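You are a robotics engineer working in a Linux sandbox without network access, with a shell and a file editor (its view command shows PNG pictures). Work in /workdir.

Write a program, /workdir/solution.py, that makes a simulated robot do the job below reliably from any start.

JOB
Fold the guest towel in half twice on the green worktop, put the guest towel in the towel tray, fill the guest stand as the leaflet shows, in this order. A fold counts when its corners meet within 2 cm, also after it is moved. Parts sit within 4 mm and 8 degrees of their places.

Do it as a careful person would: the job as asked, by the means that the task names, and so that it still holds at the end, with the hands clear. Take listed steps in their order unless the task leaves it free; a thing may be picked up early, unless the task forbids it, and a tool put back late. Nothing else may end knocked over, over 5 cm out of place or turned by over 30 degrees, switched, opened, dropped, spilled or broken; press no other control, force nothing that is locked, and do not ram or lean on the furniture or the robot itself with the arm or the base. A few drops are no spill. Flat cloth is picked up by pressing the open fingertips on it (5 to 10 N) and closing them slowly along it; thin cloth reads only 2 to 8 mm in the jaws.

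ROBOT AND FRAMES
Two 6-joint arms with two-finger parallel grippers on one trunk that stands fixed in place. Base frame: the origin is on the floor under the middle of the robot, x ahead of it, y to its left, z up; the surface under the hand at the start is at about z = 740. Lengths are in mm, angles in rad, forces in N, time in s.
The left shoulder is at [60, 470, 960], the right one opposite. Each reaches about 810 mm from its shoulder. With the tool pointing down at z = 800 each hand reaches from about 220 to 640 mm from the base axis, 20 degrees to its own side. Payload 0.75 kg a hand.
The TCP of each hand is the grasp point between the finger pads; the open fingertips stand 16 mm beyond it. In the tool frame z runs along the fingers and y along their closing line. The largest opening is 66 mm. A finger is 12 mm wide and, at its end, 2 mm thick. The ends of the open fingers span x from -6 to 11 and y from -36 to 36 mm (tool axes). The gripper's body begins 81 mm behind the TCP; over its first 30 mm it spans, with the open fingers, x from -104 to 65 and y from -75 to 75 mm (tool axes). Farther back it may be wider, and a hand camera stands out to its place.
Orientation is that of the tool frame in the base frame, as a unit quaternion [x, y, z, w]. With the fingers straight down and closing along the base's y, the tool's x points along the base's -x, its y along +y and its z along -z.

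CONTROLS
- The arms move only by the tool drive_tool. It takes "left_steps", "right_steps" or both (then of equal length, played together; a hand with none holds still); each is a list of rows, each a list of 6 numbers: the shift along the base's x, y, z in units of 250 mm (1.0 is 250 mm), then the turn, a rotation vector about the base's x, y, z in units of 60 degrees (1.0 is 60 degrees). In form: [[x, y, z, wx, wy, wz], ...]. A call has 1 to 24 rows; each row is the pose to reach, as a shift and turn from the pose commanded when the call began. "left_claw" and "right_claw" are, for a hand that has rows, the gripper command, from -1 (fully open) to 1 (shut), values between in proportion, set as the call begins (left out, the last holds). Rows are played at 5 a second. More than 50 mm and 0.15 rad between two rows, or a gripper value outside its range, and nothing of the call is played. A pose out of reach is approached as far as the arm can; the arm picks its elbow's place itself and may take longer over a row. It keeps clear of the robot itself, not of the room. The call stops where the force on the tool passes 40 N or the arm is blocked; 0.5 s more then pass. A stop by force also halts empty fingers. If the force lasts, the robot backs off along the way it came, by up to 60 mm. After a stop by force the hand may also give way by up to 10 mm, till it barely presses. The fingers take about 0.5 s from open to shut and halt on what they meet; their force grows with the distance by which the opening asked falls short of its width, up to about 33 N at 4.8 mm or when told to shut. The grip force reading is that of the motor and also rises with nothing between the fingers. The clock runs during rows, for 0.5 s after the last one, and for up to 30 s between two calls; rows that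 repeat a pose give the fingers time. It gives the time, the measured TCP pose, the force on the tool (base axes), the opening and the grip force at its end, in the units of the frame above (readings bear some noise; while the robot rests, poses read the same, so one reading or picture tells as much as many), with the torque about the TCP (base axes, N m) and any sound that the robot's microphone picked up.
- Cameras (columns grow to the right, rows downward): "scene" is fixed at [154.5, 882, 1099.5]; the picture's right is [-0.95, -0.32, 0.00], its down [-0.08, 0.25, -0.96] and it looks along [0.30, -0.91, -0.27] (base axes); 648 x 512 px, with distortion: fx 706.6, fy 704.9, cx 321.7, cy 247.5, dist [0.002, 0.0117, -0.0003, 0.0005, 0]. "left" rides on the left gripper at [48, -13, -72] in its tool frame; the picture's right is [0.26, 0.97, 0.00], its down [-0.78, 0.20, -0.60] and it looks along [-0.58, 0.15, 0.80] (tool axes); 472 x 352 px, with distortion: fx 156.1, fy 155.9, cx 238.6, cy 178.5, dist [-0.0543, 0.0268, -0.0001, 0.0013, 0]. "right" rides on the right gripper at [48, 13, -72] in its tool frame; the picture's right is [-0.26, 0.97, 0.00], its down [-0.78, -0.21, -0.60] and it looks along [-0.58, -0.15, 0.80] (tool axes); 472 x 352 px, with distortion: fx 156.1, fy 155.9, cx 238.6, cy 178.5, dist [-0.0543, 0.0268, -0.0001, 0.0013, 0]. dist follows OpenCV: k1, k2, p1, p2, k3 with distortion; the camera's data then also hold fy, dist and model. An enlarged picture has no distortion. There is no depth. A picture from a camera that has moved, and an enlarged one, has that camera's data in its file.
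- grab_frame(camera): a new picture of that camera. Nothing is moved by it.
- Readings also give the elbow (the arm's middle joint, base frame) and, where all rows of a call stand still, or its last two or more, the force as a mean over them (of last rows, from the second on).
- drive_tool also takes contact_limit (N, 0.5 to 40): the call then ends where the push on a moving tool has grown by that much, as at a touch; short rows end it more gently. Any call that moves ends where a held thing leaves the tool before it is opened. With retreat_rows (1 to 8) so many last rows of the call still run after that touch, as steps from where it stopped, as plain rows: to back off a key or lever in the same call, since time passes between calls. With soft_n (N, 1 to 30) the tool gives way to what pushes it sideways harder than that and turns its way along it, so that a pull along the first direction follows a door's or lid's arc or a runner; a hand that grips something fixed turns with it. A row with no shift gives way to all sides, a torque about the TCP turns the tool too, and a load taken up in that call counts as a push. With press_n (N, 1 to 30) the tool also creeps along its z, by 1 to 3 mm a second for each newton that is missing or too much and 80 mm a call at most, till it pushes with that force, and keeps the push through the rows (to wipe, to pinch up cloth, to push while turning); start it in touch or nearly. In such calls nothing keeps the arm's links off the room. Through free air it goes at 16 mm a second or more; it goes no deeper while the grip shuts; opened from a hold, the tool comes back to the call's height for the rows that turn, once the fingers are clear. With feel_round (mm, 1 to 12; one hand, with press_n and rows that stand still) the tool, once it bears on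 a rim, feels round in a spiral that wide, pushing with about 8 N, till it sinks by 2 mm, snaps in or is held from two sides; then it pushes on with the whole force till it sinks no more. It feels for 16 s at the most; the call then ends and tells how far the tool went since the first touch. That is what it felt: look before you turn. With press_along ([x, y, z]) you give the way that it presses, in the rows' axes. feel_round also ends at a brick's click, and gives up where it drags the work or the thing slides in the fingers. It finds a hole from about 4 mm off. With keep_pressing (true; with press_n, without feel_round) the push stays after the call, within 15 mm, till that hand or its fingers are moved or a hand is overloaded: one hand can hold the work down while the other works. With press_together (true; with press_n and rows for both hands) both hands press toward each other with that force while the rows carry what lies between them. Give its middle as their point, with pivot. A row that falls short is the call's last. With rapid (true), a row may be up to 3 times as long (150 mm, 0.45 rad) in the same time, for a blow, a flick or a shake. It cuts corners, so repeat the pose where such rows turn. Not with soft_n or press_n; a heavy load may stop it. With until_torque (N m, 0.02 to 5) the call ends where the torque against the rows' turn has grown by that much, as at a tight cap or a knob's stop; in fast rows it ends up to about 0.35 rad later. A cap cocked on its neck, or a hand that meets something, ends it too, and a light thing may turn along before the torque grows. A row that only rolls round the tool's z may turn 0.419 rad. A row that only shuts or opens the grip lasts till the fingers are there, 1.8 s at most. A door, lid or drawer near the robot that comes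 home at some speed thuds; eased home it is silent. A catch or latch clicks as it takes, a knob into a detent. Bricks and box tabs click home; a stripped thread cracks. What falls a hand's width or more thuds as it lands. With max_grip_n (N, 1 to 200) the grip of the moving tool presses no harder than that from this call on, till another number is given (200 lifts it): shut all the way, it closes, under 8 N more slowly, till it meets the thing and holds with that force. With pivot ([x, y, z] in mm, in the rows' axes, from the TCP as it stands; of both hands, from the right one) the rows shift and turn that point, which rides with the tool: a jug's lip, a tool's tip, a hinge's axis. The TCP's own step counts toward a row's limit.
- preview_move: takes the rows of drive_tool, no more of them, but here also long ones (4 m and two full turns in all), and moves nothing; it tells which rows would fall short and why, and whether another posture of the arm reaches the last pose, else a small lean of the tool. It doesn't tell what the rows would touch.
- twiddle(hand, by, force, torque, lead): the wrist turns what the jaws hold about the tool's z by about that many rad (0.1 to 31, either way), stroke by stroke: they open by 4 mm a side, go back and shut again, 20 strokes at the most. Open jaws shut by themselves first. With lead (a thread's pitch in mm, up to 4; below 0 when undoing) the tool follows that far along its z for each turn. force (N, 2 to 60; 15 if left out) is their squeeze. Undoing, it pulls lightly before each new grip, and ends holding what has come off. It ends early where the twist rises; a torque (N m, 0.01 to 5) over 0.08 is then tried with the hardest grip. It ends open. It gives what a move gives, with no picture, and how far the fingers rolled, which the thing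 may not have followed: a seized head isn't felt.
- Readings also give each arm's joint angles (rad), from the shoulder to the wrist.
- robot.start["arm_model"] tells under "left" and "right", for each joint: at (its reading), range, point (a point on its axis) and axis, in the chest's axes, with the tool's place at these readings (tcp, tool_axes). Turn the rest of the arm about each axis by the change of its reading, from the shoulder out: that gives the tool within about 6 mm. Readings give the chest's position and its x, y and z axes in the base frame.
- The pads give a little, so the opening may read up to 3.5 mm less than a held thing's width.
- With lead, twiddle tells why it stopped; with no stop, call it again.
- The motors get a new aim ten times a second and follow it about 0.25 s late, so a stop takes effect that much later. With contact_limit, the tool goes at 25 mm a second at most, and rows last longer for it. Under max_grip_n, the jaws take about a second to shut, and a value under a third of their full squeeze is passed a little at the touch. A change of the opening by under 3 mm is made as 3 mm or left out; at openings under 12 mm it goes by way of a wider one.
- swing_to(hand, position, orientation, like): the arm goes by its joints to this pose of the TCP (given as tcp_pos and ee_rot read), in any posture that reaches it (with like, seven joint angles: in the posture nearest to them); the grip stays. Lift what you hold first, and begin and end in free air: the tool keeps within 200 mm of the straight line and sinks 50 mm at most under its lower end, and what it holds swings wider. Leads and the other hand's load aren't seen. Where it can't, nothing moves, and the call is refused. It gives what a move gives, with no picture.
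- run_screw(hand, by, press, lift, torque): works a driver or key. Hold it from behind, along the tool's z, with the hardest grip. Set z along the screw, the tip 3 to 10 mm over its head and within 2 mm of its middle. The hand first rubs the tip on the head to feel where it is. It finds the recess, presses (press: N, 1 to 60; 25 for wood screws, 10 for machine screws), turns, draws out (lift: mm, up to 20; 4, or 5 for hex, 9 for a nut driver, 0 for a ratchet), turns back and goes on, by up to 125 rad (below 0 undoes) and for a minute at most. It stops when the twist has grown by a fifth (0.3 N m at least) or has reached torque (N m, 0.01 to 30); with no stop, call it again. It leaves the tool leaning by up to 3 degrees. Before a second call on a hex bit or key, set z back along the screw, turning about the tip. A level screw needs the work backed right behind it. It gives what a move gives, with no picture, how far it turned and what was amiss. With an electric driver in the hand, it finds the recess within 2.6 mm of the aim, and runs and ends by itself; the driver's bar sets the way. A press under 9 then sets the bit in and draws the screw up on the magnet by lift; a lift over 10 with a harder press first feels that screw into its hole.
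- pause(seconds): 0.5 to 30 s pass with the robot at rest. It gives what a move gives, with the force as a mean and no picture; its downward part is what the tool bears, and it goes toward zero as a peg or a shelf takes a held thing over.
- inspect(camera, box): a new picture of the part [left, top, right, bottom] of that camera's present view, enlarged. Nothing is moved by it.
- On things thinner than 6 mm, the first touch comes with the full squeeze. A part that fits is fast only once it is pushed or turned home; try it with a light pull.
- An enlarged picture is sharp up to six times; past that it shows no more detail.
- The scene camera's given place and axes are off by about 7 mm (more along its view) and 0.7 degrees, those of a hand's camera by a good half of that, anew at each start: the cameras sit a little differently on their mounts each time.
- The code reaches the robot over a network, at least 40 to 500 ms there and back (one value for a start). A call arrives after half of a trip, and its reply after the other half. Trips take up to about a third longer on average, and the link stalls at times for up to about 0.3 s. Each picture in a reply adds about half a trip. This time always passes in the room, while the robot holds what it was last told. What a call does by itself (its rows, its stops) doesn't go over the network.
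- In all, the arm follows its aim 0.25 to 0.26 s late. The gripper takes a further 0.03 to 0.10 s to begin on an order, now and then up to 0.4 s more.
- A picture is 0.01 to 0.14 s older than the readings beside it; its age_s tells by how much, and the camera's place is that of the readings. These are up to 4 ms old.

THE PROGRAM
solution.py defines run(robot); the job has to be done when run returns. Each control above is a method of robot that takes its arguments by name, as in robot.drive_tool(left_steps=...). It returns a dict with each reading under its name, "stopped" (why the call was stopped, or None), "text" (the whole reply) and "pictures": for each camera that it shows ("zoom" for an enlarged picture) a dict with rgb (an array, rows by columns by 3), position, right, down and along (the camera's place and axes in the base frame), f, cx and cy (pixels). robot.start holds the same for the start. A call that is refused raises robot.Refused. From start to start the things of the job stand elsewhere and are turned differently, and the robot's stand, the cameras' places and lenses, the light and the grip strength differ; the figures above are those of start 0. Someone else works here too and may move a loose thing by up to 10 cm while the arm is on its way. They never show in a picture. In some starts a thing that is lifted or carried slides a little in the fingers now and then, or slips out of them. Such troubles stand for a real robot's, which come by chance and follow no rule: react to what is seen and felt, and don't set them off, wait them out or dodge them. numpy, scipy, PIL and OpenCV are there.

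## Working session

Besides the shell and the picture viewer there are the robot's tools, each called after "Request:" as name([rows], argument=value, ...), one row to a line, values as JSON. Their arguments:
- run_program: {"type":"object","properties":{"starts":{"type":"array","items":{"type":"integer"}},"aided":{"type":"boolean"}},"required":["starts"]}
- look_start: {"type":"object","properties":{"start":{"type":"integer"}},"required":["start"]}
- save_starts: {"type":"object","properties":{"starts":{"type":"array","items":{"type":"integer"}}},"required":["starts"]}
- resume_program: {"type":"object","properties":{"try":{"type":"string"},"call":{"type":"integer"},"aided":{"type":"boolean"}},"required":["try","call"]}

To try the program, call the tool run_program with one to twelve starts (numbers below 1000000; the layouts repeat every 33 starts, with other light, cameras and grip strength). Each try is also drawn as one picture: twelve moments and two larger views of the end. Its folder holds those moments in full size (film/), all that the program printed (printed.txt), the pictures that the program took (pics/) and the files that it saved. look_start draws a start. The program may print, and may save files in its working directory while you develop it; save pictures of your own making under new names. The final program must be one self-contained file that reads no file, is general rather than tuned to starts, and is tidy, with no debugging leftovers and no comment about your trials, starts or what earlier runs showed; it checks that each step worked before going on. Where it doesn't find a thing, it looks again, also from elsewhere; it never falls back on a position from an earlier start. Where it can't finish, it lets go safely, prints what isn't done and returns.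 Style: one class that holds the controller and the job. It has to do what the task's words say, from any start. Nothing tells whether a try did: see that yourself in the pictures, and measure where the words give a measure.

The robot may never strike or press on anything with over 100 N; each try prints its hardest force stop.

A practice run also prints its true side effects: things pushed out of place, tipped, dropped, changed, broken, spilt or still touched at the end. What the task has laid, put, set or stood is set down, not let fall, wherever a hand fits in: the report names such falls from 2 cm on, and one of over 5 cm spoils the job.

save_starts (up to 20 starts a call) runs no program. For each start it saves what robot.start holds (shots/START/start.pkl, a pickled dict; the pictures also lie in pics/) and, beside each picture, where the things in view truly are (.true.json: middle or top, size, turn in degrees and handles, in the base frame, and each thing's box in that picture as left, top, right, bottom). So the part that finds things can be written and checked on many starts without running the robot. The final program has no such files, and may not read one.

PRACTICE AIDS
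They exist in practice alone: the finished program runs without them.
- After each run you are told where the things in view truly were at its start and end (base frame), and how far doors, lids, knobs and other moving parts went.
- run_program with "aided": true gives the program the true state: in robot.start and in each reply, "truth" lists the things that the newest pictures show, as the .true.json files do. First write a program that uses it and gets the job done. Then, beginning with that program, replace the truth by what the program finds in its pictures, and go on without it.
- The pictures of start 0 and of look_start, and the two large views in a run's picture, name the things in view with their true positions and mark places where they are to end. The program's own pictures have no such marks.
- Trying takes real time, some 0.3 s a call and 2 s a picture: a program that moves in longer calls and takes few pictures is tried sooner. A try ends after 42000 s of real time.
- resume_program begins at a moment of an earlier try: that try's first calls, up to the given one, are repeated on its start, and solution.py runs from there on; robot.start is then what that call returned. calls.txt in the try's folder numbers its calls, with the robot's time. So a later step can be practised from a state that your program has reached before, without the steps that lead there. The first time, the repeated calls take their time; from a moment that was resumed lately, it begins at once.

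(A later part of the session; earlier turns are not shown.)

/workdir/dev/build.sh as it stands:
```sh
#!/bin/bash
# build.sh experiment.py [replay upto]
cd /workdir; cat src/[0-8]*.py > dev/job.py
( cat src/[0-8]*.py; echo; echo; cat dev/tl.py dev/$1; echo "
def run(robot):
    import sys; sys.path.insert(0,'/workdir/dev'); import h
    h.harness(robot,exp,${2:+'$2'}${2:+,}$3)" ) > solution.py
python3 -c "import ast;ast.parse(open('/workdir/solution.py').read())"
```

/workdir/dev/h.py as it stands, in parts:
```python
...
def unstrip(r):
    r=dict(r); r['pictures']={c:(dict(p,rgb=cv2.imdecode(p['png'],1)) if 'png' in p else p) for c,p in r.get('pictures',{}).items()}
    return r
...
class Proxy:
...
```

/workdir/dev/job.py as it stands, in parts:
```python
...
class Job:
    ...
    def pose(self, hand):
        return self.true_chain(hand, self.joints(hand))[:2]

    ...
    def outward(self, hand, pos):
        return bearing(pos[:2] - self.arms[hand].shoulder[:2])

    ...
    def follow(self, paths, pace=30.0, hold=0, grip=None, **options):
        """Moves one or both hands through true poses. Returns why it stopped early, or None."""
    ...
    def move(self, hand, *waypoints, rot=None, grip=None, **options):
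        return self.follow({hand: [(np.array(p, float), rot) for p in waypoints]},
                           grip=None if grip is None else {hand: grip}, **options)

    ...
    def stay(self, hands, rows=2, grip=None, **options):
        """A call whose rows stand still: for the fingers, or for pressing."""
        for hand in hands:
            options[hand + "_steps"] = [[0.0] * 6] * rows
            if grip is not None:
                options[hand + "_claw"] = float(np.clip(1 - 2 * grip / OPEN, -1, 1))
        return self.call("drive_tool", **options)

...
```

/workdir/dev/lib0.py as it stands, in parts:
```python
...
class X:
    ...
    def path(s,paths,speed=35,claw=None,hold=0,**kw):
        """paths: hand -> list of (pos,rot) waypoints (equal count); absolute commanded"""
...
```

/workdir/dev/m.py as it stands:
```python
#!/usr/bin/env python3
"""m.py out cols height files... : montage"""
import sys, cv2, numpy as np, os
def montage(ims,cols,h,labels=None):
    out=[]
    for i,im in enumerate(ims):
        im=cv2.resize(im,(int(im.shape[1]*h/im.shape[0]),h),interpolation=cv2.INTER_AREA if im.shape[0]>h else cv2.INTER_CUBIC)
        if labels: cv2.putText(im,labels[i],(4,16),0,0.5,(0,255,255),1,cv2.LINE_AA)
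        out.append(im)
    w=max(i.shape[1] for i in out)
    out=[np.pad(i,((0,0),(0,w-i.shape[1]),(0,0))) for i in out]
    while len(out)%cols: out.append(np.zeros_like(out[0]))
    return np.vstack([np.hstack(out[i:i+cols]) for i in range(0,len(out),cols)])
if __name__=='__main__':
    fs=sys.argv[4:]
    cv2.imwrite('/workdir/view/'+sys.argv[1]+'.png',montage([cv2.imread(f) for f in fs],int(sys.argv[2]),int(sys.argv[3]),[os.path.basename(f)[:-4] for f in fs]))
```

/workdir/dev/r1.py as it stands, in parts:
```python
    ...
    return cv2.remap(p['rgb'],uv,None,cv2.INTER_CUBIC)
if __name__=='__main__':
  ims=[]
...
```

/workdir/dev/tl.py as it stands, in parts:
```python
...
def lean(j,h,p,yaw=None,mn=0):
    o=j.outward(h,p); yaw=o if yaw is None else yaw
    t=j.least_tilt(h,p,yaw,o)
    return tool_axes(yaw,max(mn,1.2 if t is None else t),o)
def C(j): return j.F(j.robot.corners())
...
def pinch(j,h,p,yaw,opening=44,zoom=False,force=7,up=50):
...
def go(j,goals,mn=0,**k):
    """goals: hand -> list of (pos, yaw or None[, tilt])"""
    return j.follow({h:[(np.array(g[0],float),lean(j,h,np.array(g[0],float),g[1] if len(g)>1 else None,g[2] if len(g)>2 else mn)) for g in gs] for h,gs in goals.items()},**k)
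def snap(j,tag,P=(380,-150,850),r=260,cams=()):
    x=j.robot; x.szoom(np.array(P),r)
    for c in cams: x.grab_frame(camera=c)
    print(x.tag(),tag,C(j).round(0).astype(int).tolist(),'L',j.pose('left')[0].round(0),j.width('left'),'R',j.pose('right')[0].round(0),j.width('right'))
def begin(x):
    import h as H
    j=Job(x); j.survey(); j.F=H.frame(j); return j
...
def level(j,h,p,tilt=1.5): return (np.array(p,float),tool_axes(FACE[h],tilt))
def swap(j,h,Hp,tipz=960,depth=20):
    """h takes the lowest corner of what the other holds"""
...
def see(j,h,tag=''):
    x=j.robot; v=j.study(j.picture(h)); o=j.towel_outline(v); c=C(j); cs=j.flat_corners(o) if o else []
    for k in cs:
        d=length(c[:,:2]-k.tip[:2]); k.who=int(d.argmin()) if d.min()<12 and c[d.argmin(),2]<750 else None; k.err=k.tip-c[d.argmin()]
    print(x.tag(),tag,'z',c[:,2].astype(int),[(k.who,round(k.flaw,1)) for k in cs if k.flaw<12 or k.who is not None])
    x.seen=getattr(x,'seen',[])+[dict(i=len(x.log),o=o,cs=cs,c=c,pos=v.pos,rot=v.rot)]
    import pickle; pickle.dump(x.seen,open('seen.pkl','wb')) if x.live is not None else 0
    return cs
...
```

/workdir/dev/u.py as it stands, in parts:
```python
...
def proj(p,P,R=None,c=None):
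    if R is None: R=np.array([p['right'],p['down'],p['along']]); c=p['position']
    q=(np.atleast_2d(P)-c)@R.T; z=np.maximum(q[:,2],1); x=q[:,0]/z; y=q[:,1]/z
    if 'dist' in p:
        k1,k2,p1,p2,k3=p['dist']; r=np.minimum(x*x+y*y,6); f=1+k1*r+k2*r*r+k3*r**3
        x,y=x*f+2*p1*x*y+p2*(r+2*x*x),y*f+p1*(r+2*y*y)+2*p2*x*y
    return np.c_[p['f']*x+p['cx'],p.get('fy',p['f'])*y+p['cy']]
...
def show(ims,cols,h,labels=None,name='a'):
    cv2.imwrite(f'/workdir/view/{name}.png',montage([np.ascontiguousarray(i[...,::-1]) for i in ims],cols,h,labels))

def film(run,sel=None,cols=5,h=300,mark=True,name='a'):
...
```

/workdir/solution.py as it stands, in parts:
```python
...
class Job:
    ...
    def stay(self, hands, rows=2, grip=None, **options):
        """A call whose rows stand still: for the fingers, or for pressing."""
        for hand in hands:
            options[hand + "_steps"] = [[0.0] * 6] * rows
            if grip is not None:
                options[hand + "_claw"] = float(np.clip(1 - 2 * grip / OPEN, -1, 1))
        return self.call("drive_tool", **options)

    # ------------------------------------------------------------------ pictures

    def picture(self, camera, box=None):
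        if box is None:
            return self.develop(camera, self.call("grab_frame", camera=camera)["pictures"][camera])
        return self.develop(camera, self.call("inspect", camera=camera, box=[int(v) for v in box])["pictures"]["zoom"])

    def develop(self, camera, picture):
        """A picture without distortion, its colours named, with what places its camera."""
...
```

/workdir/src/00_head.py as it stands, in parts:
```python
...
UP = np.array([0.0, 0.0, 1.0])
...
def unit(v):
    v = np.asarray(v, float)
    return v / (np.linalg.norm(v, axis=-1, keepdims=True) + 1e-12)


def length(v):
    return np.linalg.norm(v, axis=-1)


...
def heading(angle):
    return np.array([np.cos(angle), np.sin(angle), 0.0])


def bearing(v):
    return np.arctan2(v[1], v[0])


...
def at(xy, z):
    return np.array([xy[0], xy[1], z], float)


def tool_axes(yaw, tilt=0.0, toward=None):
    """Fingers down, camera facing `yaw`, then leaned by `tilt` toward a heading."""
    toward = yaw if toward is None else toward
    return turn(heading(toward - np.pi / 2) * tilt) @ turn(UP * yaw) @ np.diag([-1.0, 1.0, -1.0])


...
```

```bash
cd /workdir/dev && cut -c1-170 ../runs/014_*/out.txt | awk '/SHORT/{n++; if(n>4) next} {print}' | sed 's/np.float64//g'
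```

```text
[28 t36 r94] right pinch tilt 0.28 [ 4.8  0.8 11.4] [3.1 2.1 7.7] w 4.5 {2: [-22.0, -64.0, 41.0]}
[35 t50 r142] rest z [743 754 743 748] [(None, (5.0)), (None, (5.4)), (None, (5.4))]
Traceback (most recent call last):
  File "/workdir/dev/h.py", line 52, in harness
    try: fn(x)
         ~~^^^
  File "solution.py", line 852, in exp
    cs=rlook()
  File "solution.py", line 845, in rlook
    j.move('right',p,rot=tool_axes(y,0.05),hold=1,grip=66); out+=see(j,'right','rest')
                                                                 ~~~^^^^^^^^^^^^^^^^^^
  File "solution.py", line 825, in see
    x.seen=getattr(x,'seen',[])+[dict(i=len(x.log),o=o,cs=cs,c=c,pos=v.pos,rot=v.rot)]
           ~~~~~~~~~~~~~~~~~~~~^~~~~~~~~~~~~~~~~~~~~~~~~~~~~~~~~~~~~~~~~~~~~~~~~~~~~~~
TypeError: unsupported operand type(s) for +: 'function' and 'list'
[35 t50 r142] end
[28 t40 r110] right pinch tilt 0.00 [ 0.5 -0.3 14.2] [-3.1  2.3  8.7] w 4.1 {2: [-11.0, -36.0, 55.0]}
[35 t55 r156] rest z [743 744 746 743] [(None, (5.3))]
Traceback (most recent call last):
  File "/workdir/dev/h.py", line 52, in harness
    try: fn(x)
         ~~^^^
  File "solution.py", line 852, in exp
    cs=rlook()
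  File "solution.py", line 845, in rlook
    j.move('right',p,rot=tool_axes(y,0.05),hold=1,grip=66); out+=see(j,'right','rest')
                                                                 ~~~^^^^^^^^^^^^^^^^^^
  File "solution.py", line 825, in see
    x.seen=getattr(x,'seen',[])+[dict(i=len(x.log),o=o,cs=cs,c=c,pos=v.pos,rot=v.rot)]
           ~~~~~~~~~~~~~~~~~~~~^~~~~~~~~~~~~~~~~~~~~~~~~~~~~~~~~~~~~~~~~~~~~~~~~~~~~~~
TypeError: unsupported operand type(s) for +: 'function' and 'list'
[35 t55 r156] end
[25 t39 r88] right pinch tilt 0.00 [ 2.9 -0.   6.8] [4.6 4.6 5.8] w 7.5 {2: [-2.0, -36.0, 30.0]}
[32 t55 r153] rest z [743 743 743 743] [(3, (3.9)), (2, (6.3))]
Traceback (most recent call last):
  File "/workdir/dev/h.py", line 52, in harness
    try: fn(x)
         ~~^^^
  File "solution.py", line 852, in exp
    cs=rlook()
  File "solution.py", line 845, in rlook
    j.move('right',p,rot=tool_axes(y,0.05),hold=1,grip=66); out+=see(j,'right','rest')
                                                                 ~~~^^^^^^^^^^^^^^^^^^
  File "solution.py", line 825, in see
    x.seen=getattr(x,'seen',[])+[dict(i=len(x.log),o=o,cs=cs,c=c,pos=v.pos,rot=v.rot)]
           ~~~~~~~~~~~~~~~~~~~~^~~~~~~~~~~~~~~~~~~~~~~~~~~~~~~~~~~~~~~~~~~~~~~~~~~~~~~
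TypeError: unsupported operand type(s) for +: 'function' and 'list'
[32 t55 r153] end
[26 t37 r92] right pinch tilt 0.00 [0.6 0.3 8.8] [1.2 2.8 8.1] w 4.2 {2: [-3.0, -51.0, 52.0]}
[33 t52 r143] rest z [743 764 743 745] [(3, (5.9)), (None, (7.4)), (2, (10.0))]
Traceback (most recent call last):
  File "/workdir/dev/h.py", line 52, in harness
    try: fn(x)
         ~~^^^
  File "solution.py", line 852, in exp
    cs=rlook()
  File "solution.py", line 845, in rlook
    j.move('right',p,rot=tool_axes(y,0.05),hold=1,grip=66); out+=see(j,'right','rest')
                                                                 ~~~^^^^^^^^^^^^^^^^^^
  File "solution.py", line 825, in see
    x.seen=getattr(x,'seen',[])+[dict(i=len(x.log),o=o,cs=cs,c=c,pos=v.pos,rot=v.rot)]
           ~~~~~~~~~~~~~~~~~~~~^~~~~~~~~~~~~~~~~~~~~~~~~~~~~~~~~~~~~~~~~~~~~~~~~~~~~~~
TypeError: unsupported operand type(s) for +: 'function' and 'list'
[33 t52 r143] end
[33 t46 r102] right pinch tilt 0.00 [2.4 2.1 7.4] [5.1 4.  5.9] w 7.5 {2: [5.0, -49.0, 48.0]}
[39 t60 r159] rest z [743 743 743 750] [(1, (6.9)), (2, (8.6))]
Traceback (most recent call last):
  File "/workdir/dev/h.py", line 52, in harness
    try: fn(x)
         ~~^^^
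  File "solution.py", line 852, in exp
    cs=rlook()
  File "solution.py", line 845, in rlook
    j.move('right',p,rot=tool_axes(y,0.05),hold=1,grip=66); out+=see(j,'right','rest')
                                                                 ~~~^^^^^^^^^^^^^^^^^^
  File "solution.py", line 825, in see
    x.seen=getattr(x,'seen',[])+[dict(i=len(x.log),o=o,cs=cs,c=c,pos=v.pos,rot=v.rot)]
           ~~~~~~~~~~~~~~~~~~~~^~~~~~~~~~~~~~~~~~~~~~~~~~~~~~~~~~~~~~~~~~~~~~~~~~~~~~~
TypeError: unsupported operand type(s) for +: 'function' and 'list'
[39 t60 r160] end
[27 t37 r97] right pinch tilt 0.00 [ 1.2 -0.1 12.2] [ 0.4  6.6 11.7] w 7.6 {2: [-26.0, -49.0, 46.0]}
[34 t52 r143] rest z [743 753 743 743] [(None, (5.5)), (2, (7.9))]
Traceback (most recent call last):
  File "/workdir/dev/h.py", line 52, in harness
    try: fn(x)
         ~~^^^
  File "solution.py", line 852, in exp
    cs=rlook()
  File "solution.py", line 845, in rlook
    j.move('right',p,rot=tool_axes(y,0.05),hold=1,grip=66); out+=see(j,'right','rest')
                                                                 ~~~^^^^^^^^^^^^^^^^^^
  File "solution.py", line 825, in see
    x.seen=getattr(x,'seen',[])+[dict(i=len(x.log),o=o,cs=cs,c=c,pos=v.pos,rot=v.rot)]
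           ~~~~~~~~~~~~~~~~~~~~^~~~~~~~~~~~~~~~~~~~~~~~~~~~~~~~~~~~~~~~~~~~~~~~~~~~~~~
TypeError: unsupported operand type(s) for +: 'function' and 'list'
[34 t52 r143] end
```

```bash
cd /workdir/dev && sed -i "s/x.seen=getattr(x,'seen',\[\])+/x.seen=x.__dict__.get('seen',[])+/" tl.py && cat > rp.py <<'E'
"""offline replay of solution.py's exp on a logged run"""
import sys,importlib.util,numpy as np,cv2,io,contextlib
sys.path.insert(0,'/workdir/dev'); import h
def sol():
    sp=importlib.util.spec_from_file_location('sol','/workdir/solution.py'); S=importlib.util.module_from_spec(sp); sp.loader.exec_module(S); return S
def replay(run,upto=None,quiet=True,fn='exp'):
    S=sol(); x=h.Proxy(None,run,upto)
    with contextlib.redirect_stdout(io.StringIO() if quiet else sys.stdout):
        try: getattr(S,fn)(x)
        except h.EndOfLog: pass
    return x,S
def top(x,s,r=230,k=1.0,c=None):
    """rectified picture with corners"""
    from u import proj
    l=x.log[s['i']-1]; p=list(h.unstrip(l[2])['pictures'].values())[0]
    c=s['o'].points.mean(0) if c is None else c
    g=np.stack(np.meshgrid(c[1]+r-np.arange(int(2*r*k))/k,c[0]+r-np.arange(int(2*r*k))/k),-1)[...,::-1]
    P=np.dstack([g,np.full(g.shape[:2],744)]); uv=proj(p,P.reshape(-1,3),s['rot'],s['pos']).reshape(g.shape).astype(np.float32)
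    im=cv2.remap(p['rgb'],uv,None,cv2.INTER_CUBIC); f=lambda P:tuple(int(v) for v in np.round([(c[1]+r-P[1])*k,(c[0]+r-P[0])*k]))
    for n,P in enumerate(s['c']): cv2.circle(im,f(P),3,(0,255,255),1); cv2.putText(im,str(n),f(P+[0,-4,0]),0,0.45,(0,255,255),1)
    for q in s.get('cs',[]):
        if q.flaw<12:
            for e,n in zip(q.edges,q.runs): cv2.line(im,f(q.tip),f(q.tip+e*n),(0,0,255),1)
            cv2.putText(im,'%.1f'%q.flaw,f(q.tip-q.inward*22+[0,10,0]),0,0.45,(255,255,255),1)
    return im
if __name__=='__main__': replay(sys.argv[1],int(sys.argv[2]) if len(sys.argv)>2 else None,False)
E
./build.sh t6.py; python3 - <<'E'
from rp import *; from u import show
ims=[]
for s in (4,14,15,12,23,17):
    x,S=replay(f'14_{s}'); ims.append(top(x,x.seen[-1])); print(s,[(k.who,np.round(k.parts,3).tolist(),k.runs,k.err.round(0)[:2].tolist()) for k in x.seen[-1]['cs'] if k.flaw<9])
show(ims,3,460)
E
```

```text
4 [(None, [0.083, 1.486, 0.042, 5.249], [np.int64(120), np.int64(48)], [7.0, 36.0]), (2, [0.357, 2.65, 0.036, 0.776], [np.int64(26), np.int64(52)], [-1.0, 2.0])]
14 [(None, [0.206, 0.503, 0.051, 3.448], [np.int64(86), np.int64(76)], [47.0, 46.0])]
15 [(3, [0.203, 0.392, 0.016, 4.527], [np.int64(94), np.int64(86)], [-0.0, -1.0]), (2, [0.043, 0.822, 0.087, 5.532], [np.int64(50), np.int64(52)], [-0.0, -0.0])]
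12 [(None, [0.103, 0.78, 0.046, 5.257], [np.int64(92), np.int64(6)], [22.0, 34.0]), (None, [0.129, 1.171, 0.059, 1.93], [np.int64(60), np.int64(46)], [-1.0, -2.0]), (None, [0.423, 0.403, 0.021, 2.106], [np.int64(42), np.int64(120)], [3.0, 107.0])]
23 [(1, [0.022, 0.552, 0.125, 4.226], [np.int64(58), np.int64(64)], [-2.0, -3.0]), (2, [0.202, 1.144, 0.094, 6.754], [np.int64(46), np.int64(42)], [1.0, -5.0])]
17 [(3, [0.182, 1.557, 0.052, 1.268], [np.int64(120), np.int64(44)], [-1.0, -2.0]), (None, [0.127, 1.205, 0.081, 6.286], [np.int64(52), np.int64(6)], [-11.0, -4.0])]
```

View /workdir/view/a.png

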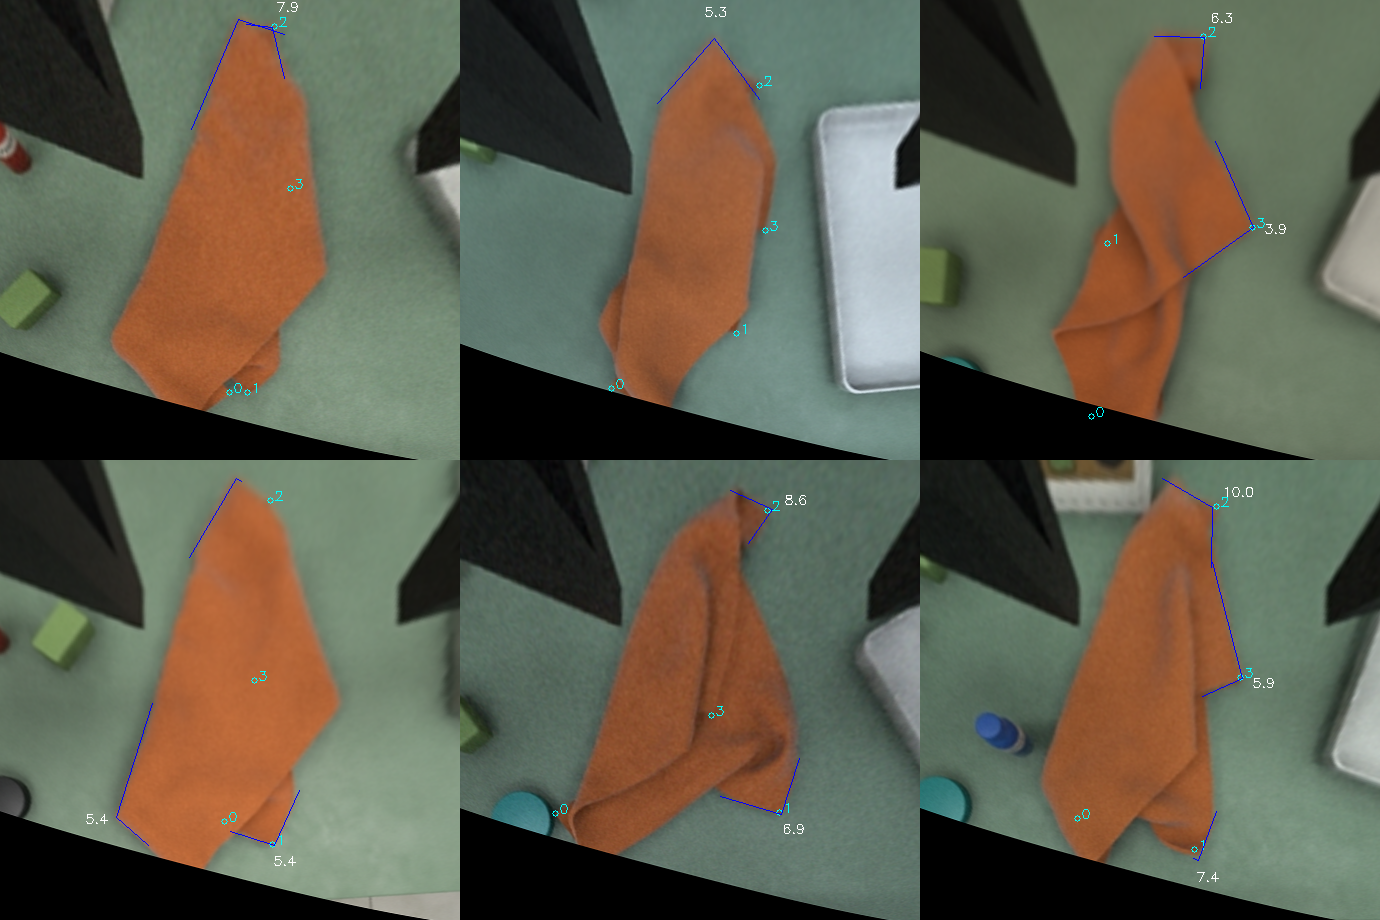

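```bash
cd /workdir/dev && python3 -c "
from u import *
film(['13_4','13_14','13_15','13_12'],lambda q:q['cam']=='left' and q['i']>28,cols=5,h=270)"
```

```text
(no output)
```

View /workdir/view/a.png

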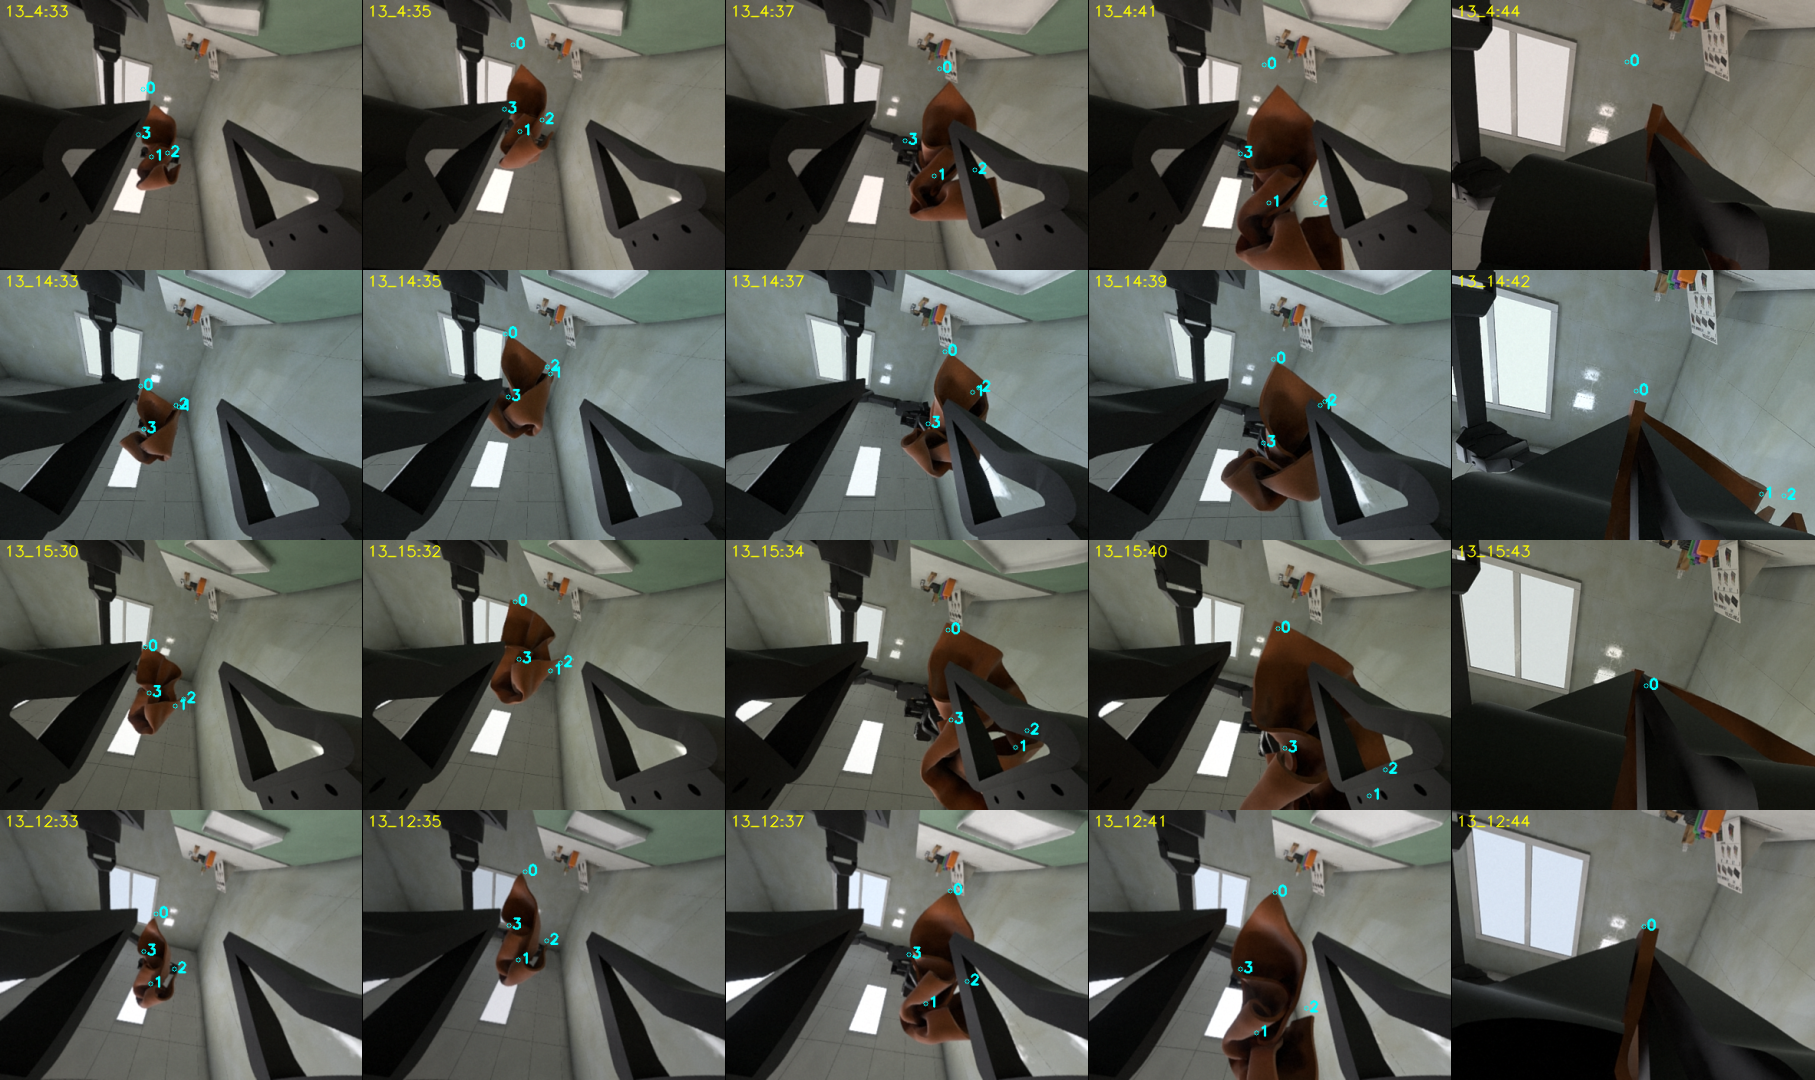

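```bash
cd /workdir/dev && cat > t7.py <<'E'
def front(x):
    j=begin(x); Hp=np.array([380,-130,0.])
    go(j,{'left':[([300,250,1020],)]},pace=45)
    for k in range(3):
        mid=j.F(x.truths['guest towel']['centre']); c=C(j); p=c[2]+unit(at(mid-c[2],0))*(45+10*k)
        if pinch(j,'right',p,j.outward('right',p),56,up=90): break
    go(j,{'right':[(at(mid,1000),),(at(Hp,1200),),(at(Hp,1340),)]},hold=2)
    swap(j,'left',Hp,depth=27)
    A=j.pose('left')[0]; P=j.pose('right')[0]; D=length(A-P); print('dist',D)
    L=np.array([340,70,1030.]); u=heading(-np.pi/2); n=np.array([1.,0,0])
    Ls=[A+(L-A)*f for f in(.25,.5,.75,1)]; Rs=[l+(u*np.sin(a)+UP*np.cos(a))*(D+e) for l,a,e in zip(Ls,(.4,.8,1.2,1.57),(-12,-12,-5,8))]
    j.follow({'left':[level(j,'left',l,t) for l,t in zip(Ls,(1.3,1.1,.9,.7))],'right':[(r,lean(j,'right',r,None,.4)) for r in Rs]},hold=3)
    snap(j,'diag',(420,-170,920)); R=Rs[-1]; RR=j.pose('right')[1]
    path=[(-40,-45),(0,-100),(70,-165),(160,-200)]
    j.follow({'left':[level(j,'left',L+n*a+UP*b,.6) for a,b in path],'right':[(R+n*a+UP*b,RR) for a,b in path]},hold=2,pace=20)
    snap(j,'crown',(420,-170,800))
    p=j.pose('right')[0]; j.move('right',p-u*25-UP*35,hold=1)
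    j.stay(['right'],1,grip=66); p=j.pose('right')[0]
    j.move('right',p+[0,-30,70]); j.move('right',[340,-140,980],rot=tool_axes(0.1,0),hold=2)
    j.cs=see(j,'right','crown')
    return j
def exp(x):
    j=front(x); A=j.pose('left')[0]
    cs=[k for k in j.cs if k.who is not None and length(k.tip-A)<330]
    if not cs: return
    k=cs[0]; print(k.err,k.parts,k.runs)
    for n in range(3):
        if pinch(j,'right',k.tip+k.inward*38,bearing(k.inward),zoom=True): break
    L=np.array([330,0,1200.]); B=j.pose('right')[0]
    j.follow({'left':[level(j,'left',[430,40,960],.7),(L,lean(j,'left',L,-.8))],'right':[(np.array([340,-140,930.]),tool_axes(.3,0)),(L+[0,-235,0],lean(j,'right',L+[0,-235,0],.8))]},hold=4)
    snap(j,'edge',(330,-120,980),280,cams=['left','right'])
E
./build.sh t7.py
```

```text
(no output)
```

Request:
run_program(starts=[4,14,15,12,23], aided=true)

```text
start 4: the program ran to its end; ended at 79 s after 51 calls; force stops 0; side effects: none; picture: runs/015_start4/film.png
truly, at the start (base frame, mm): guest towel middle [474.0, -171.0, 764.0], its own corners [[396.0, -208.0, 743.0], [502.0, -227.0, 743.0], [617.0, -169.0, 743.0], [404.0, -200.0, 793.0]], 23% lying open; green worktop top [607.0, -73.0, 740.0], turned -90.0 degrees; towel tray top [499.0, -496.0, 744.0], turned -59.0 degrees; cotton pot middle [292.0, 43.0, 761.0], turned 37.0 degrees; guest tumbler middle [488.0, 435.0, 776.0], turned 45.0 degrees; wrapped guest soap middle [406.0, 27.0, 754.0], turned -135.0 degrees; blue miniature middle [322.0, 257.0, 777.0], turned -44.0 degrees; yellow miniature middle [310.0, 111.0, 777.0], turned 1.0 degrees; red miniature middle [548.0, 43.0, 777.0], turned 83.0 degrees; purple miniature middle [450.0, 335.0, 777.0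], turned 93.0 degrees; pot lid middle [419.0, 261.0, 747.0], turned -15.0 degrees; tumbler cover middle [404.0, 144.0, 747.0], turned 151.0 degrees; guest stand middle [545.0, 272.0, 751.0], turned -90.0 degrees; towel tray middle [499.0, -496.0, 752.0], turned -59.0 degrees
truly, at the end (base frame, mm): guest towel middle [385.0, -343.0, 756.0], its own corners [[274.0, -308.0, 743.0], [328.0, -330.0, 748.0], [550.0, -271.0, 745.0], [353.0, -368.0, 806.0]], 32% lying open; green worktop top [607.0, -73.0, 740.0], turned -90.0 degrees; towel tray top [499.0, -496.0, 744.0], turned -59.0 degrees; cotton pot middle [292.0, 43.0, 761.0], turned 37.0 degrees; guest tumbler middle [488.0, 435.0, 776.0], turned 45.0 degrees; wrapped guest soap middle [406.0, 27.0, 754.0], turned -135.0 degrees; blue miniature middle [322.0, 257.0, 777.0], turned -44.0 degrees; yellow miniature middle [310.0, 111.0, 777.0], turned 1.0 degrees; red miniature middle [548.0, 43.0, 777.0], turned 83.0 degrees; purple miniature middle [450.0, 335.0, 777.0], turned 93.0 degrees; pot lid middle [419.0, 261.0, 747.0], turned -15.0 degrees; tumbler cover middle [404.0, 144.0, 747.0], turned 151.0 degrees; guest stand middle [545.0, 272.0, 751.0], turned -90.0 degrees; leaflet middle [810.0, 143.0, 873.0], turned -103.0 degrees

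start 14: the program ran to its end; ended at 100 s after 63 calls; force stops 0; side effects: guest towel is still touched; picture: runs/015_start14/film.png
truly, at the start (base frame, mm): guest towel middle [505.0, -153.0, 764.0], its own corners [[419.0, -134.0, 743.0], [492.0, -215.0, 743.0], [624.0, -237.0, 743.0], [432.0, -121.0, 789.0]], 23% lying open; green worktop top [624.0, -47.0, 740.0], turned -94.0 degrees; towel tray top [473.0, -384.0, 744.0], turned -85.0 degrees; cotton pot middle [448.0, 397.0, 761.0], turned 57.0 degrees; guest tumbler middle [327.0, 248.0, 776.0], turned 176.0 degrees; wrapped guest soap middle [587.0, 59.0, 754.0], turned -108.0 degrees; blue miniature middle [494.0, 144.0, 777.0], turned -106.0 degrees; yellow miniature middle [327.0, 153.0, 777.0], turned -177.0 degrees; red miniature middle [327.0, 425.0, 777.0], turned 93.0 degrees; purple miniature middle [408.0, 302.0, 777.0], turned 169.0 degrees; pot lid middle [420.0, 128.0, 747.0], turned -172.0 degrees; tumbler cover middle [427.0, 223.0, 747.0], turned -85.0 degrees; guest stand middle [587.0, 301.0, 751.0], turned -94.0 degrees; towel tray middle [473.0, -384.0, 752.0], turned -85.0 degrees
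truly, at the end (base frame, mm): guest towel middle [360.0, -129.0, 1033.0], its own corners [[331.0, -3.0, 1177.0], [310.0, -250.0, 1186.0], [346.0, -250.0, 833.0], [350.0, 22.0, 866.0]], 16% lying open; green worktop top [624.0, -47.0, 740.0], turned -94.0 degrees; towel tray top [473.0, -384.0, 744.0], turned -85.0 degrees; cotton pot middle [448.0, 397.0, 761.0], turned 57.0 degrees; guest tumbler middle [327.0, 248.0, 776.0], turned 176.0 degrees; wrapped guest soap middle [587.0, 59.0, 754.0], turned -108.0 degrees; blue miniature middle [494.0, 144.0, 777.0], turned -106.0 degrees; yellow miniature middle [327.0, 153.0, 777.0], turned -177.0 degrees; red miniature middle [327.0, 425.0, 777.0], turned 93.0 degrees; purple miniature middle [408.0, 302.0, 777.0], turned 169.0 degrees; pot lid middle [420.0, 128.0, 747.0], turned -172.0 degrees; tumbler cover middle [427.0, 223.0, 747.0], turned -85.0 degrees

start 15: the program ran to its end; ended at 113 s after 72 calls; force stops 0; side effects: guest towel is still touched; picture: runs/015_start15/film.png
truly, at the start (base frame, mm): guest towel middle [465.0, -126.0, 761.0], its own corners [[384.0, -141.0, 743.0], [479.0, -195.0, 744.0], [592.0, -187.0, 743.0], [387.0, -112.0, 786.0]], 26% lying open; green worktop top [552.0, -39.0, 740.0], turned -87.0 degrees; towel tray top [513.0, -457.0, 744.0], turned -116.0 degrees; cotton pot middle [281.0, 520.0, 761.0], turned -73.0 degrees; guest tumbler middle [374.0, 479.0, 776.0], turned -99.0 degrees; wrapped guest soap middle [444.0, 63.0, 754.0], turned 85.0 degrees; blue miniature middle [261.0, 110.0, 777.0], turned 145.0 degrees; yellow miniature middle [496.0, 485.0, 777.0], turned -25.0 degrees; red miniature middle [283.0, 169.0, 777.0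], turned 124.0 degrees; purple miniature middle [272.0, 342.0, 777.0], turned -156.0 degrees; pot lid middle [271.0, 249.0, 747.0], turned 38.0 degrees; tumbler cover middle [338.0, 51.0, 747.0], turned -78.0 degrees; guest stand middle [473.0, 302.0, 751.0], turned -87.0 degrees; leaflet middle [713.0, 290.0, 873.0], turned -72.0 degrees
truly, at the end (base frame, mm): guest towel middle [353.0, -115.0, 1045.0], its own corners [[320.0, 6.0, 1200.0], [304.0, -243.0, 1179.0], [334.0, -236.0, 843.0], [307.0, 26.0, 880.0]], 12% lying open; green worktop top [552.0, -39.0, 740.0], turned -87.0 degrees; towel tray top [513.0, -457.0, 744.0], turned -116.0 degrees; cotton pot middle [281.0, 520.0, 761.0], turned -73.0 degrees; guest tumbler middle [374.0, 479.0, 776.0], turned -99.0 degrees; wrapped guest soap middle [444.0, 63.0, 754.0], turned 85.0 degrees; blue miniature middle [261.0, 110.0, 777.0], turned 145.0 degrees; red miniature middle [283.0, 169.0, 777.0], turned 124.0 degrees; purple miniature middle [272.0, 342.0, 777.0], turned -156.0 degrees; pot lid middle [271.0, 249.0, 747.0], turned 38.0 degrees; tumbler cover middle [338.0, 51.0, 747.0], turned -78.0 degrees

start 12: the program ran to its end; ended at 98 s after 69 calls; force stops 0; side effects: guest towel is still touched; picture: runs/015_start12/film.png
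truly, at the start (base frame, mm): guest towel middle [522.0, -143.0, 764.0], its own corners [[445.0, -191.0, 743.0], [547.0, -199.0, 743.0], [674.0, -144.0, 743.0], [441.0, -168.0, 782.0]], 23% lying open; green worktop top [618.0, -61.0, 740.0], turned -86.0 degrees; towel tray top [570.0, -503.0, 744.0], turned -91.0 degrees; cotton pot middle [407.0, 178.0, 761.0], turned 84.0 degrees; guest tumbler middle [348.0, 439.0, 776.0], turned 110.0 degrees; wrapped guest soap middle [516.0, -10.0, 754.0], turned -125.0 degrees; blue miniature middle [521.0, 139.0, 777.0], turned -39.0 degrees; yellow miniature middle [358.0, 352.0, 777.0], turned -67.0 degrees; red miniature middle [517.0, 62.0, 777.0], turned -172.0 degrees; purple miniature middle [313.0, 272.0, 777.0], turned -44.0 degrees; pot lid middle [357.0, 53.0, 747.0], turned 145.0 degrees; tumbler cover middle [399.0, 272.0, 747.0], turned 10.0 degrees; guest stand middle [534.0, 279.0, 751.0], turned -86.0 degrees
truly, at the end (base frame, mm): guest towel middle [339.0, -76.0, 1005.0], its own corners [[318.0, 7.0, 1209.0], [302.0, -159.0, 1028.0], [364.0, -124.0, 778.0], [315.0, -47.0, 880.0]], 11% lying open; green worktop top [618.0, -61.0, 740.0], turned -86.0 degrees; towel tray top [570.0, -503.0, 744.0], turned -91.0 degrees; guest tumbler middle [348.0, 439.0, 776.0], turned 110.0 degrees; wrapped guest soap middle [516.0, -10.0, 754.0], turned -125.0 degrees; blue miniature middle [521.0, 139.0, 777.0], turned -39.0 degrees; yellow miniature middle [358.0, 352.0, 777.0], turned -67.0 degrees; red miniature middle [517.0, 62.0, 777.0], turned -172.0 degrees; purple miniature middle [313.0, 272.0, 777.0], turned -44.0 degrees; pot lid middle [357.0, 53.0, 747.0], turned 145.0 degrees

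start 23: the program ran to its end; ended at 111 s after 70 calls; force stops 0; side effects: guest towel is still touched; picture: runs/015_start23/film.png
truly, at the start (base frame, mm): guest towel middle [444.0, -161.0, 764.0], its own corners [[362.0, -134.0, 743.0], [428.0, -222.0, 743.0], [550.0, -260.0, 743.0], [375.0, -118.0, 787.0]], 23% lying open; green worktop top [583.0, -62.0, 740.0], turned -90.0 degrees; cotton pot middle [447.0, 467.0, 761.0], turned -105.0 degrees; guest tumbler middle [285.0, 275.0, 776.0], turned 76.0 degrees; wrapped guest soap middle [439.0, 62.0, 754.0], turned -52.0 degrees; blue miniature middle [481.0, 125.0, 777.0], turned -104.0 degrees; yellow miniature middle [617.0, 145.0, 777.0], turned -107.0 degrees; red miniature middle [584.0, 84.0, 777.0], turned 73.0 degrees; purple miniature middle [347.0, 320.0, 777.0], turned 98.0 degrees; pot lid middle [357.0, 171.0, 747.0], turned -113.0 degrees; tumbler cover middle [343.0, 3.0, 747.0], turned 16.0 degrees; guest stand middle [525.0, 284.0, 751.0], turned -90.0 degrees
truly, at the end (base frame, mm): guest towel middle [347.0, -124.0, 1022.0], its own corners [[323.0, -7.0, 1175.0], [308.0, -260.0, 1191.0], [351.0, -241.0, 816.0], [404.0, 19.0, 863.0]], 14% lying open; green worktop top [583.0, -62.0, 740.0], turned -90.0 degrees; towel tray top [451.0, -480.0, 744.0], turned -59.0 degrees; cotton pot middle [447.0, 467.0, 761.0], turned -105.0 degrees; guest tumbler middle [285.0, 275.0, 776.0], turned 76.0 degrees; wrapped guest soap middle [439.0, 62.0, 754.0], turned -52.0 degrees; blue miniature middle [481.0, 125.0, 777.0], turned -104.0 degrees; yellow miniature middle [617.0, 145.0, 777.0], turned -107.0 degrees; red miniature middle [584.0, 84.0, 777.0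], turned 73.0 degrees; purple miniature middle [347.0, 320.0, 777.0], turned 98.0 degrees; pot lid middle [357.0, 171.0, 747.0], turned -113.0 degrees; tumbler cover middle [391.0, -96.0, 747.0], turned 7.0 degrees
```

```bash
cd /workdir/dev && cat > o.sh <<'E'
#!/bin/bash
for f in /workdir/runs/$(printf %03d $1)_start${2:-*}/out.txt; do echo "== $f" | sed 's/.*runs.//'; sed 's/np.float64//g;s/np.int64//g;s/\.0\([],]\)/\1/g;s/, /,/g' $f | cut -c1-${W:-170} | awk '/SHORT/{n++; if(n>3) next} {print}' | tail -n ${N:-60}; done
E
chmod +x o.sh; ./o.sh 15
```

```text
015_start12/out.txt
[26 t34 r86] right pinch tilt 0.44 [ 4.9  0.1 10.4] [ 5.8  4.7 10.3] w 2.8 {2: [0,-60,37]}
[31 t45 r127] hang [[16,-23,-454],[-30,30,-395],[-51,24,-12],[58,-26,-183]] w 2.8 22.7
[44 t58 r171] left took w 2.8 22.8 {0: [27,0,-12],1: [-19,4,-64]}
dist 429.4246283362787
[46 t63 r188] diag [[345,85,1040],[341,-46,831],[414,-351,1008],[315,-251,901]] L [ 345.   66. 1036.] 2.8 R [ 335. -369. 1034.] 2.8
[48 t68 r207] crown [[492,90,834],[349,-52,746],[547,-310,793],[398,-251,745]] L [492.  74. 827.] 2.8 R [ 497. -369.  824.] 3.1
[53 t76 r240] crown z [832 746 768 745] [(1,(3.1)),(3,(4.5))]
[-1.3 -0.3 -6. ] ((0.026269299415470803),(0.26026346703148745),np.float32(0.039577566),(3.892290908612901)) [(120),(120)]
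[65 t94 r340] right pinch tilt 0.00 [0.6 3.6 1.6] [1.8 4.7 1.6] w 3.1 {1: [37,0,20]}
  STOP 66 stopped in row 18 (right hand): the held thing left the tool; the commanded pose is now the measured one
[69 t98 r363] edge [[324,4,1210],[318,-174,1035],[367,-143,782],[326,-60,880]] L [ 335.  -12. 1203.] 2.8 R [ 337. -230. 1211.] 0.0
[69 t98 r363] end
015_start14/out.txt
[27 t38 r104] right pinch tilt 0.04 [ 1.6 -0.3 14. ] [ 0.9  5.3 12.9] w 2.5 {2: [2,-59,68]}
[32 t49 r148] hang [[10,-21,-441],[-26,43,-396],[71,-10,-45],[60,-31,-170]] w 2.5 33.0
[42 t61 r187] left took w 2.3 33.4 {0: [21,-2,21],1: [-18,-33,-23]}
dist 424.7404798275673
[44 t66 r207] diag [[337,70,1011],[331,-49,789],[327,-402,963],[311,-265,893]] L [ 344.   66. 1038.] 2.3 R [ 334. -364. 1036.] 2.5
[46 t71 r225] crown [[488,79,802],[310,-50,747],[473,-398,754],[383,-262,748]] L [494.  73. 828.] 2.3 R [ 496. -364.  824.] 2.5
[51 t79 r250] crown z [802 747 747 750] [(1,(2.6))]
[ 0.8  0.4 -7. ] ((0.08866688073818961),(0.2752165362956121),np.float32(0.022073573),(2.5226197661192904)) [(120),(120)]
[59 t94 r305] right pinch tilt 0.00 [1.2 3.  3.2] [2.1 5.  3.3] w 3.0 {1: [40,2,20]}
[63 t99 r331] edge [[327,-3,1177],[306,-250,1186],[349,-251,833],[344,22,867]] L [ 337.   -7. 1203.] 2.3 R [ 336. -228. 1209.] 3.0
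[63 t99 r331] end
015_start15/out.txt
[26 t40 r108] right pinch tilt 0.00 [1.4 0.1 9.6] [1.2 5.2 8.7] w 0.0 {}
[33 t52 r158] right pinch tilt 0.00 [1.1 0.3 4.9] [2.2 1.9 2.2] w 2.2 {2: [-0,-37,32]}
[38 t64 r195] hang [[-28,71,-409],[98,-60,-286],[11,-13,11],[3,77,-208]] w 2.2 32.7
[48 t74 r232] left took w 2.3 33.0 {0: [24,1,-11]}
dist 391.3373215981146
[51 t80 r258] diag [[340,93,1027],[328,-66,832],[359,-333,1046],[385,-189,823]] L [ 340.   70. 1031.] 2.2 R [ 340. -332. 1030.] 2.2
[53 t85 r283] crown [[494,97,825],[350,-71,745],[518,-333,838],[388,-199,748]] L [495.  74. 827.] 2.2 R [ 496. -329.  825.] 2.2
[58 t93 r323] crown z [825 746 743 746] [(1,(3.2)),(3,(8.2))]
[-0.8 -1.5 -6. ] ((0.09423685317798149),(0.3158142586362998),np.float32(0.025611972),(3.8075221757152637)) [(82),(120)]
[68 t107 r404] right pinch tilt 0.00 [1.7 2.6 3.3] [3.2 4.6 3.4] w 3.9 {1: [39,1,19]}
[72 t112 r436] edge [[321,5,1200],[304,-244,1179],[320,-233,844],[304,25,881]] L [ 334.  -13. 1199.] 2.2 R [ 334. -228. 1209.] 3.4
[72 t112 r436] end
015_start23/out.txt
[33 t44 r120] right pinch tilt 0.00 [2.9 1.9 8.3] [3.7 3.8 6.8] w 2.2 {2: [6,-50,72]}
[38 t56 r167] hang [[13,-5,-449],[-31,62,-399],[68,-14,-48],[79,-24,-179]] w 2.2 21.4
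[48 t74 r236] left took w 3.8 4.8 {0: [26,1,16],1: [-15,-2,-71]}
dist 431.5013665790137
[50 t79 r259] diag [[334,81,999],[362,-44,780],[342,-399,951],[333,-254,871]] L [ 342.   69. 1026.] 3.8 R [ 334. -369. 1035.] 2.1
[52 t84 r278] crown [[485,86,802],[305,-58,744],[468,-396,764],[386,-252,749]] L [491.  72. 825.] 3.8 R [ 498. -370.  822.] 2.1
[57 t91 r316] crown z [802 744 764 749] [(1,(2.4))]
[-1.2  0.3 -4. ] ((0.07990994665842467),(0.31801293611654224),np.float32(0.020931581),(2.0878945166575944)) [(120),(120)]
[66 t104 r386] right pinch tilt 0.00 [1.5 1.9 2.5] [2.3 4.2 2.7] w 2.9 {1: [41,-1,17]}
[70 t110 r418] edge [[325,-4,1175],[311,-258,1190],[355,-238,816],[404,23,863]] L [ 341.  -10. 1203.] 3.6 R [ 339. -233. 1205.] 2.5
[70 t110 r418] end
015_start4/out.txt
[27 t37 r97] right pinch tilt 0.12 [ 2.8  0.2 11.8] [ 4.   7.5 11.4] w 4.2 {2: [-29,-56,40]}
[32 t48 r144] hang [[41,-6,-431],[-1,-2,-382],[29,80,-21],[53,-28,-173]] w 3.8 22.8
[42 t62 r191] left took w 0.0 9.0 {0: [22,-7,21],1: [-23,-40,-18]}
dist 412.4354662237987
[44 t67 r212] diag [[277,-307,743],[331,-330,752],[393,-293,1011],[357,-416,874]] L [ 343.   68. 1040.] 0.0 R [ 334. -357. 1036.] 3.8
[46 t72 r231] crown [[277,-306,743],[331,-329,748],[546,-287,781],[351,-369,805]] L [495.  74. 824.] 0.0 R [ 495. -346.  826.] 3.8
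[51 t79 r245] crown z [743 748 745 806] [(None,(2.6)),(2,(3.1))]
[51 t79 r245] end
```

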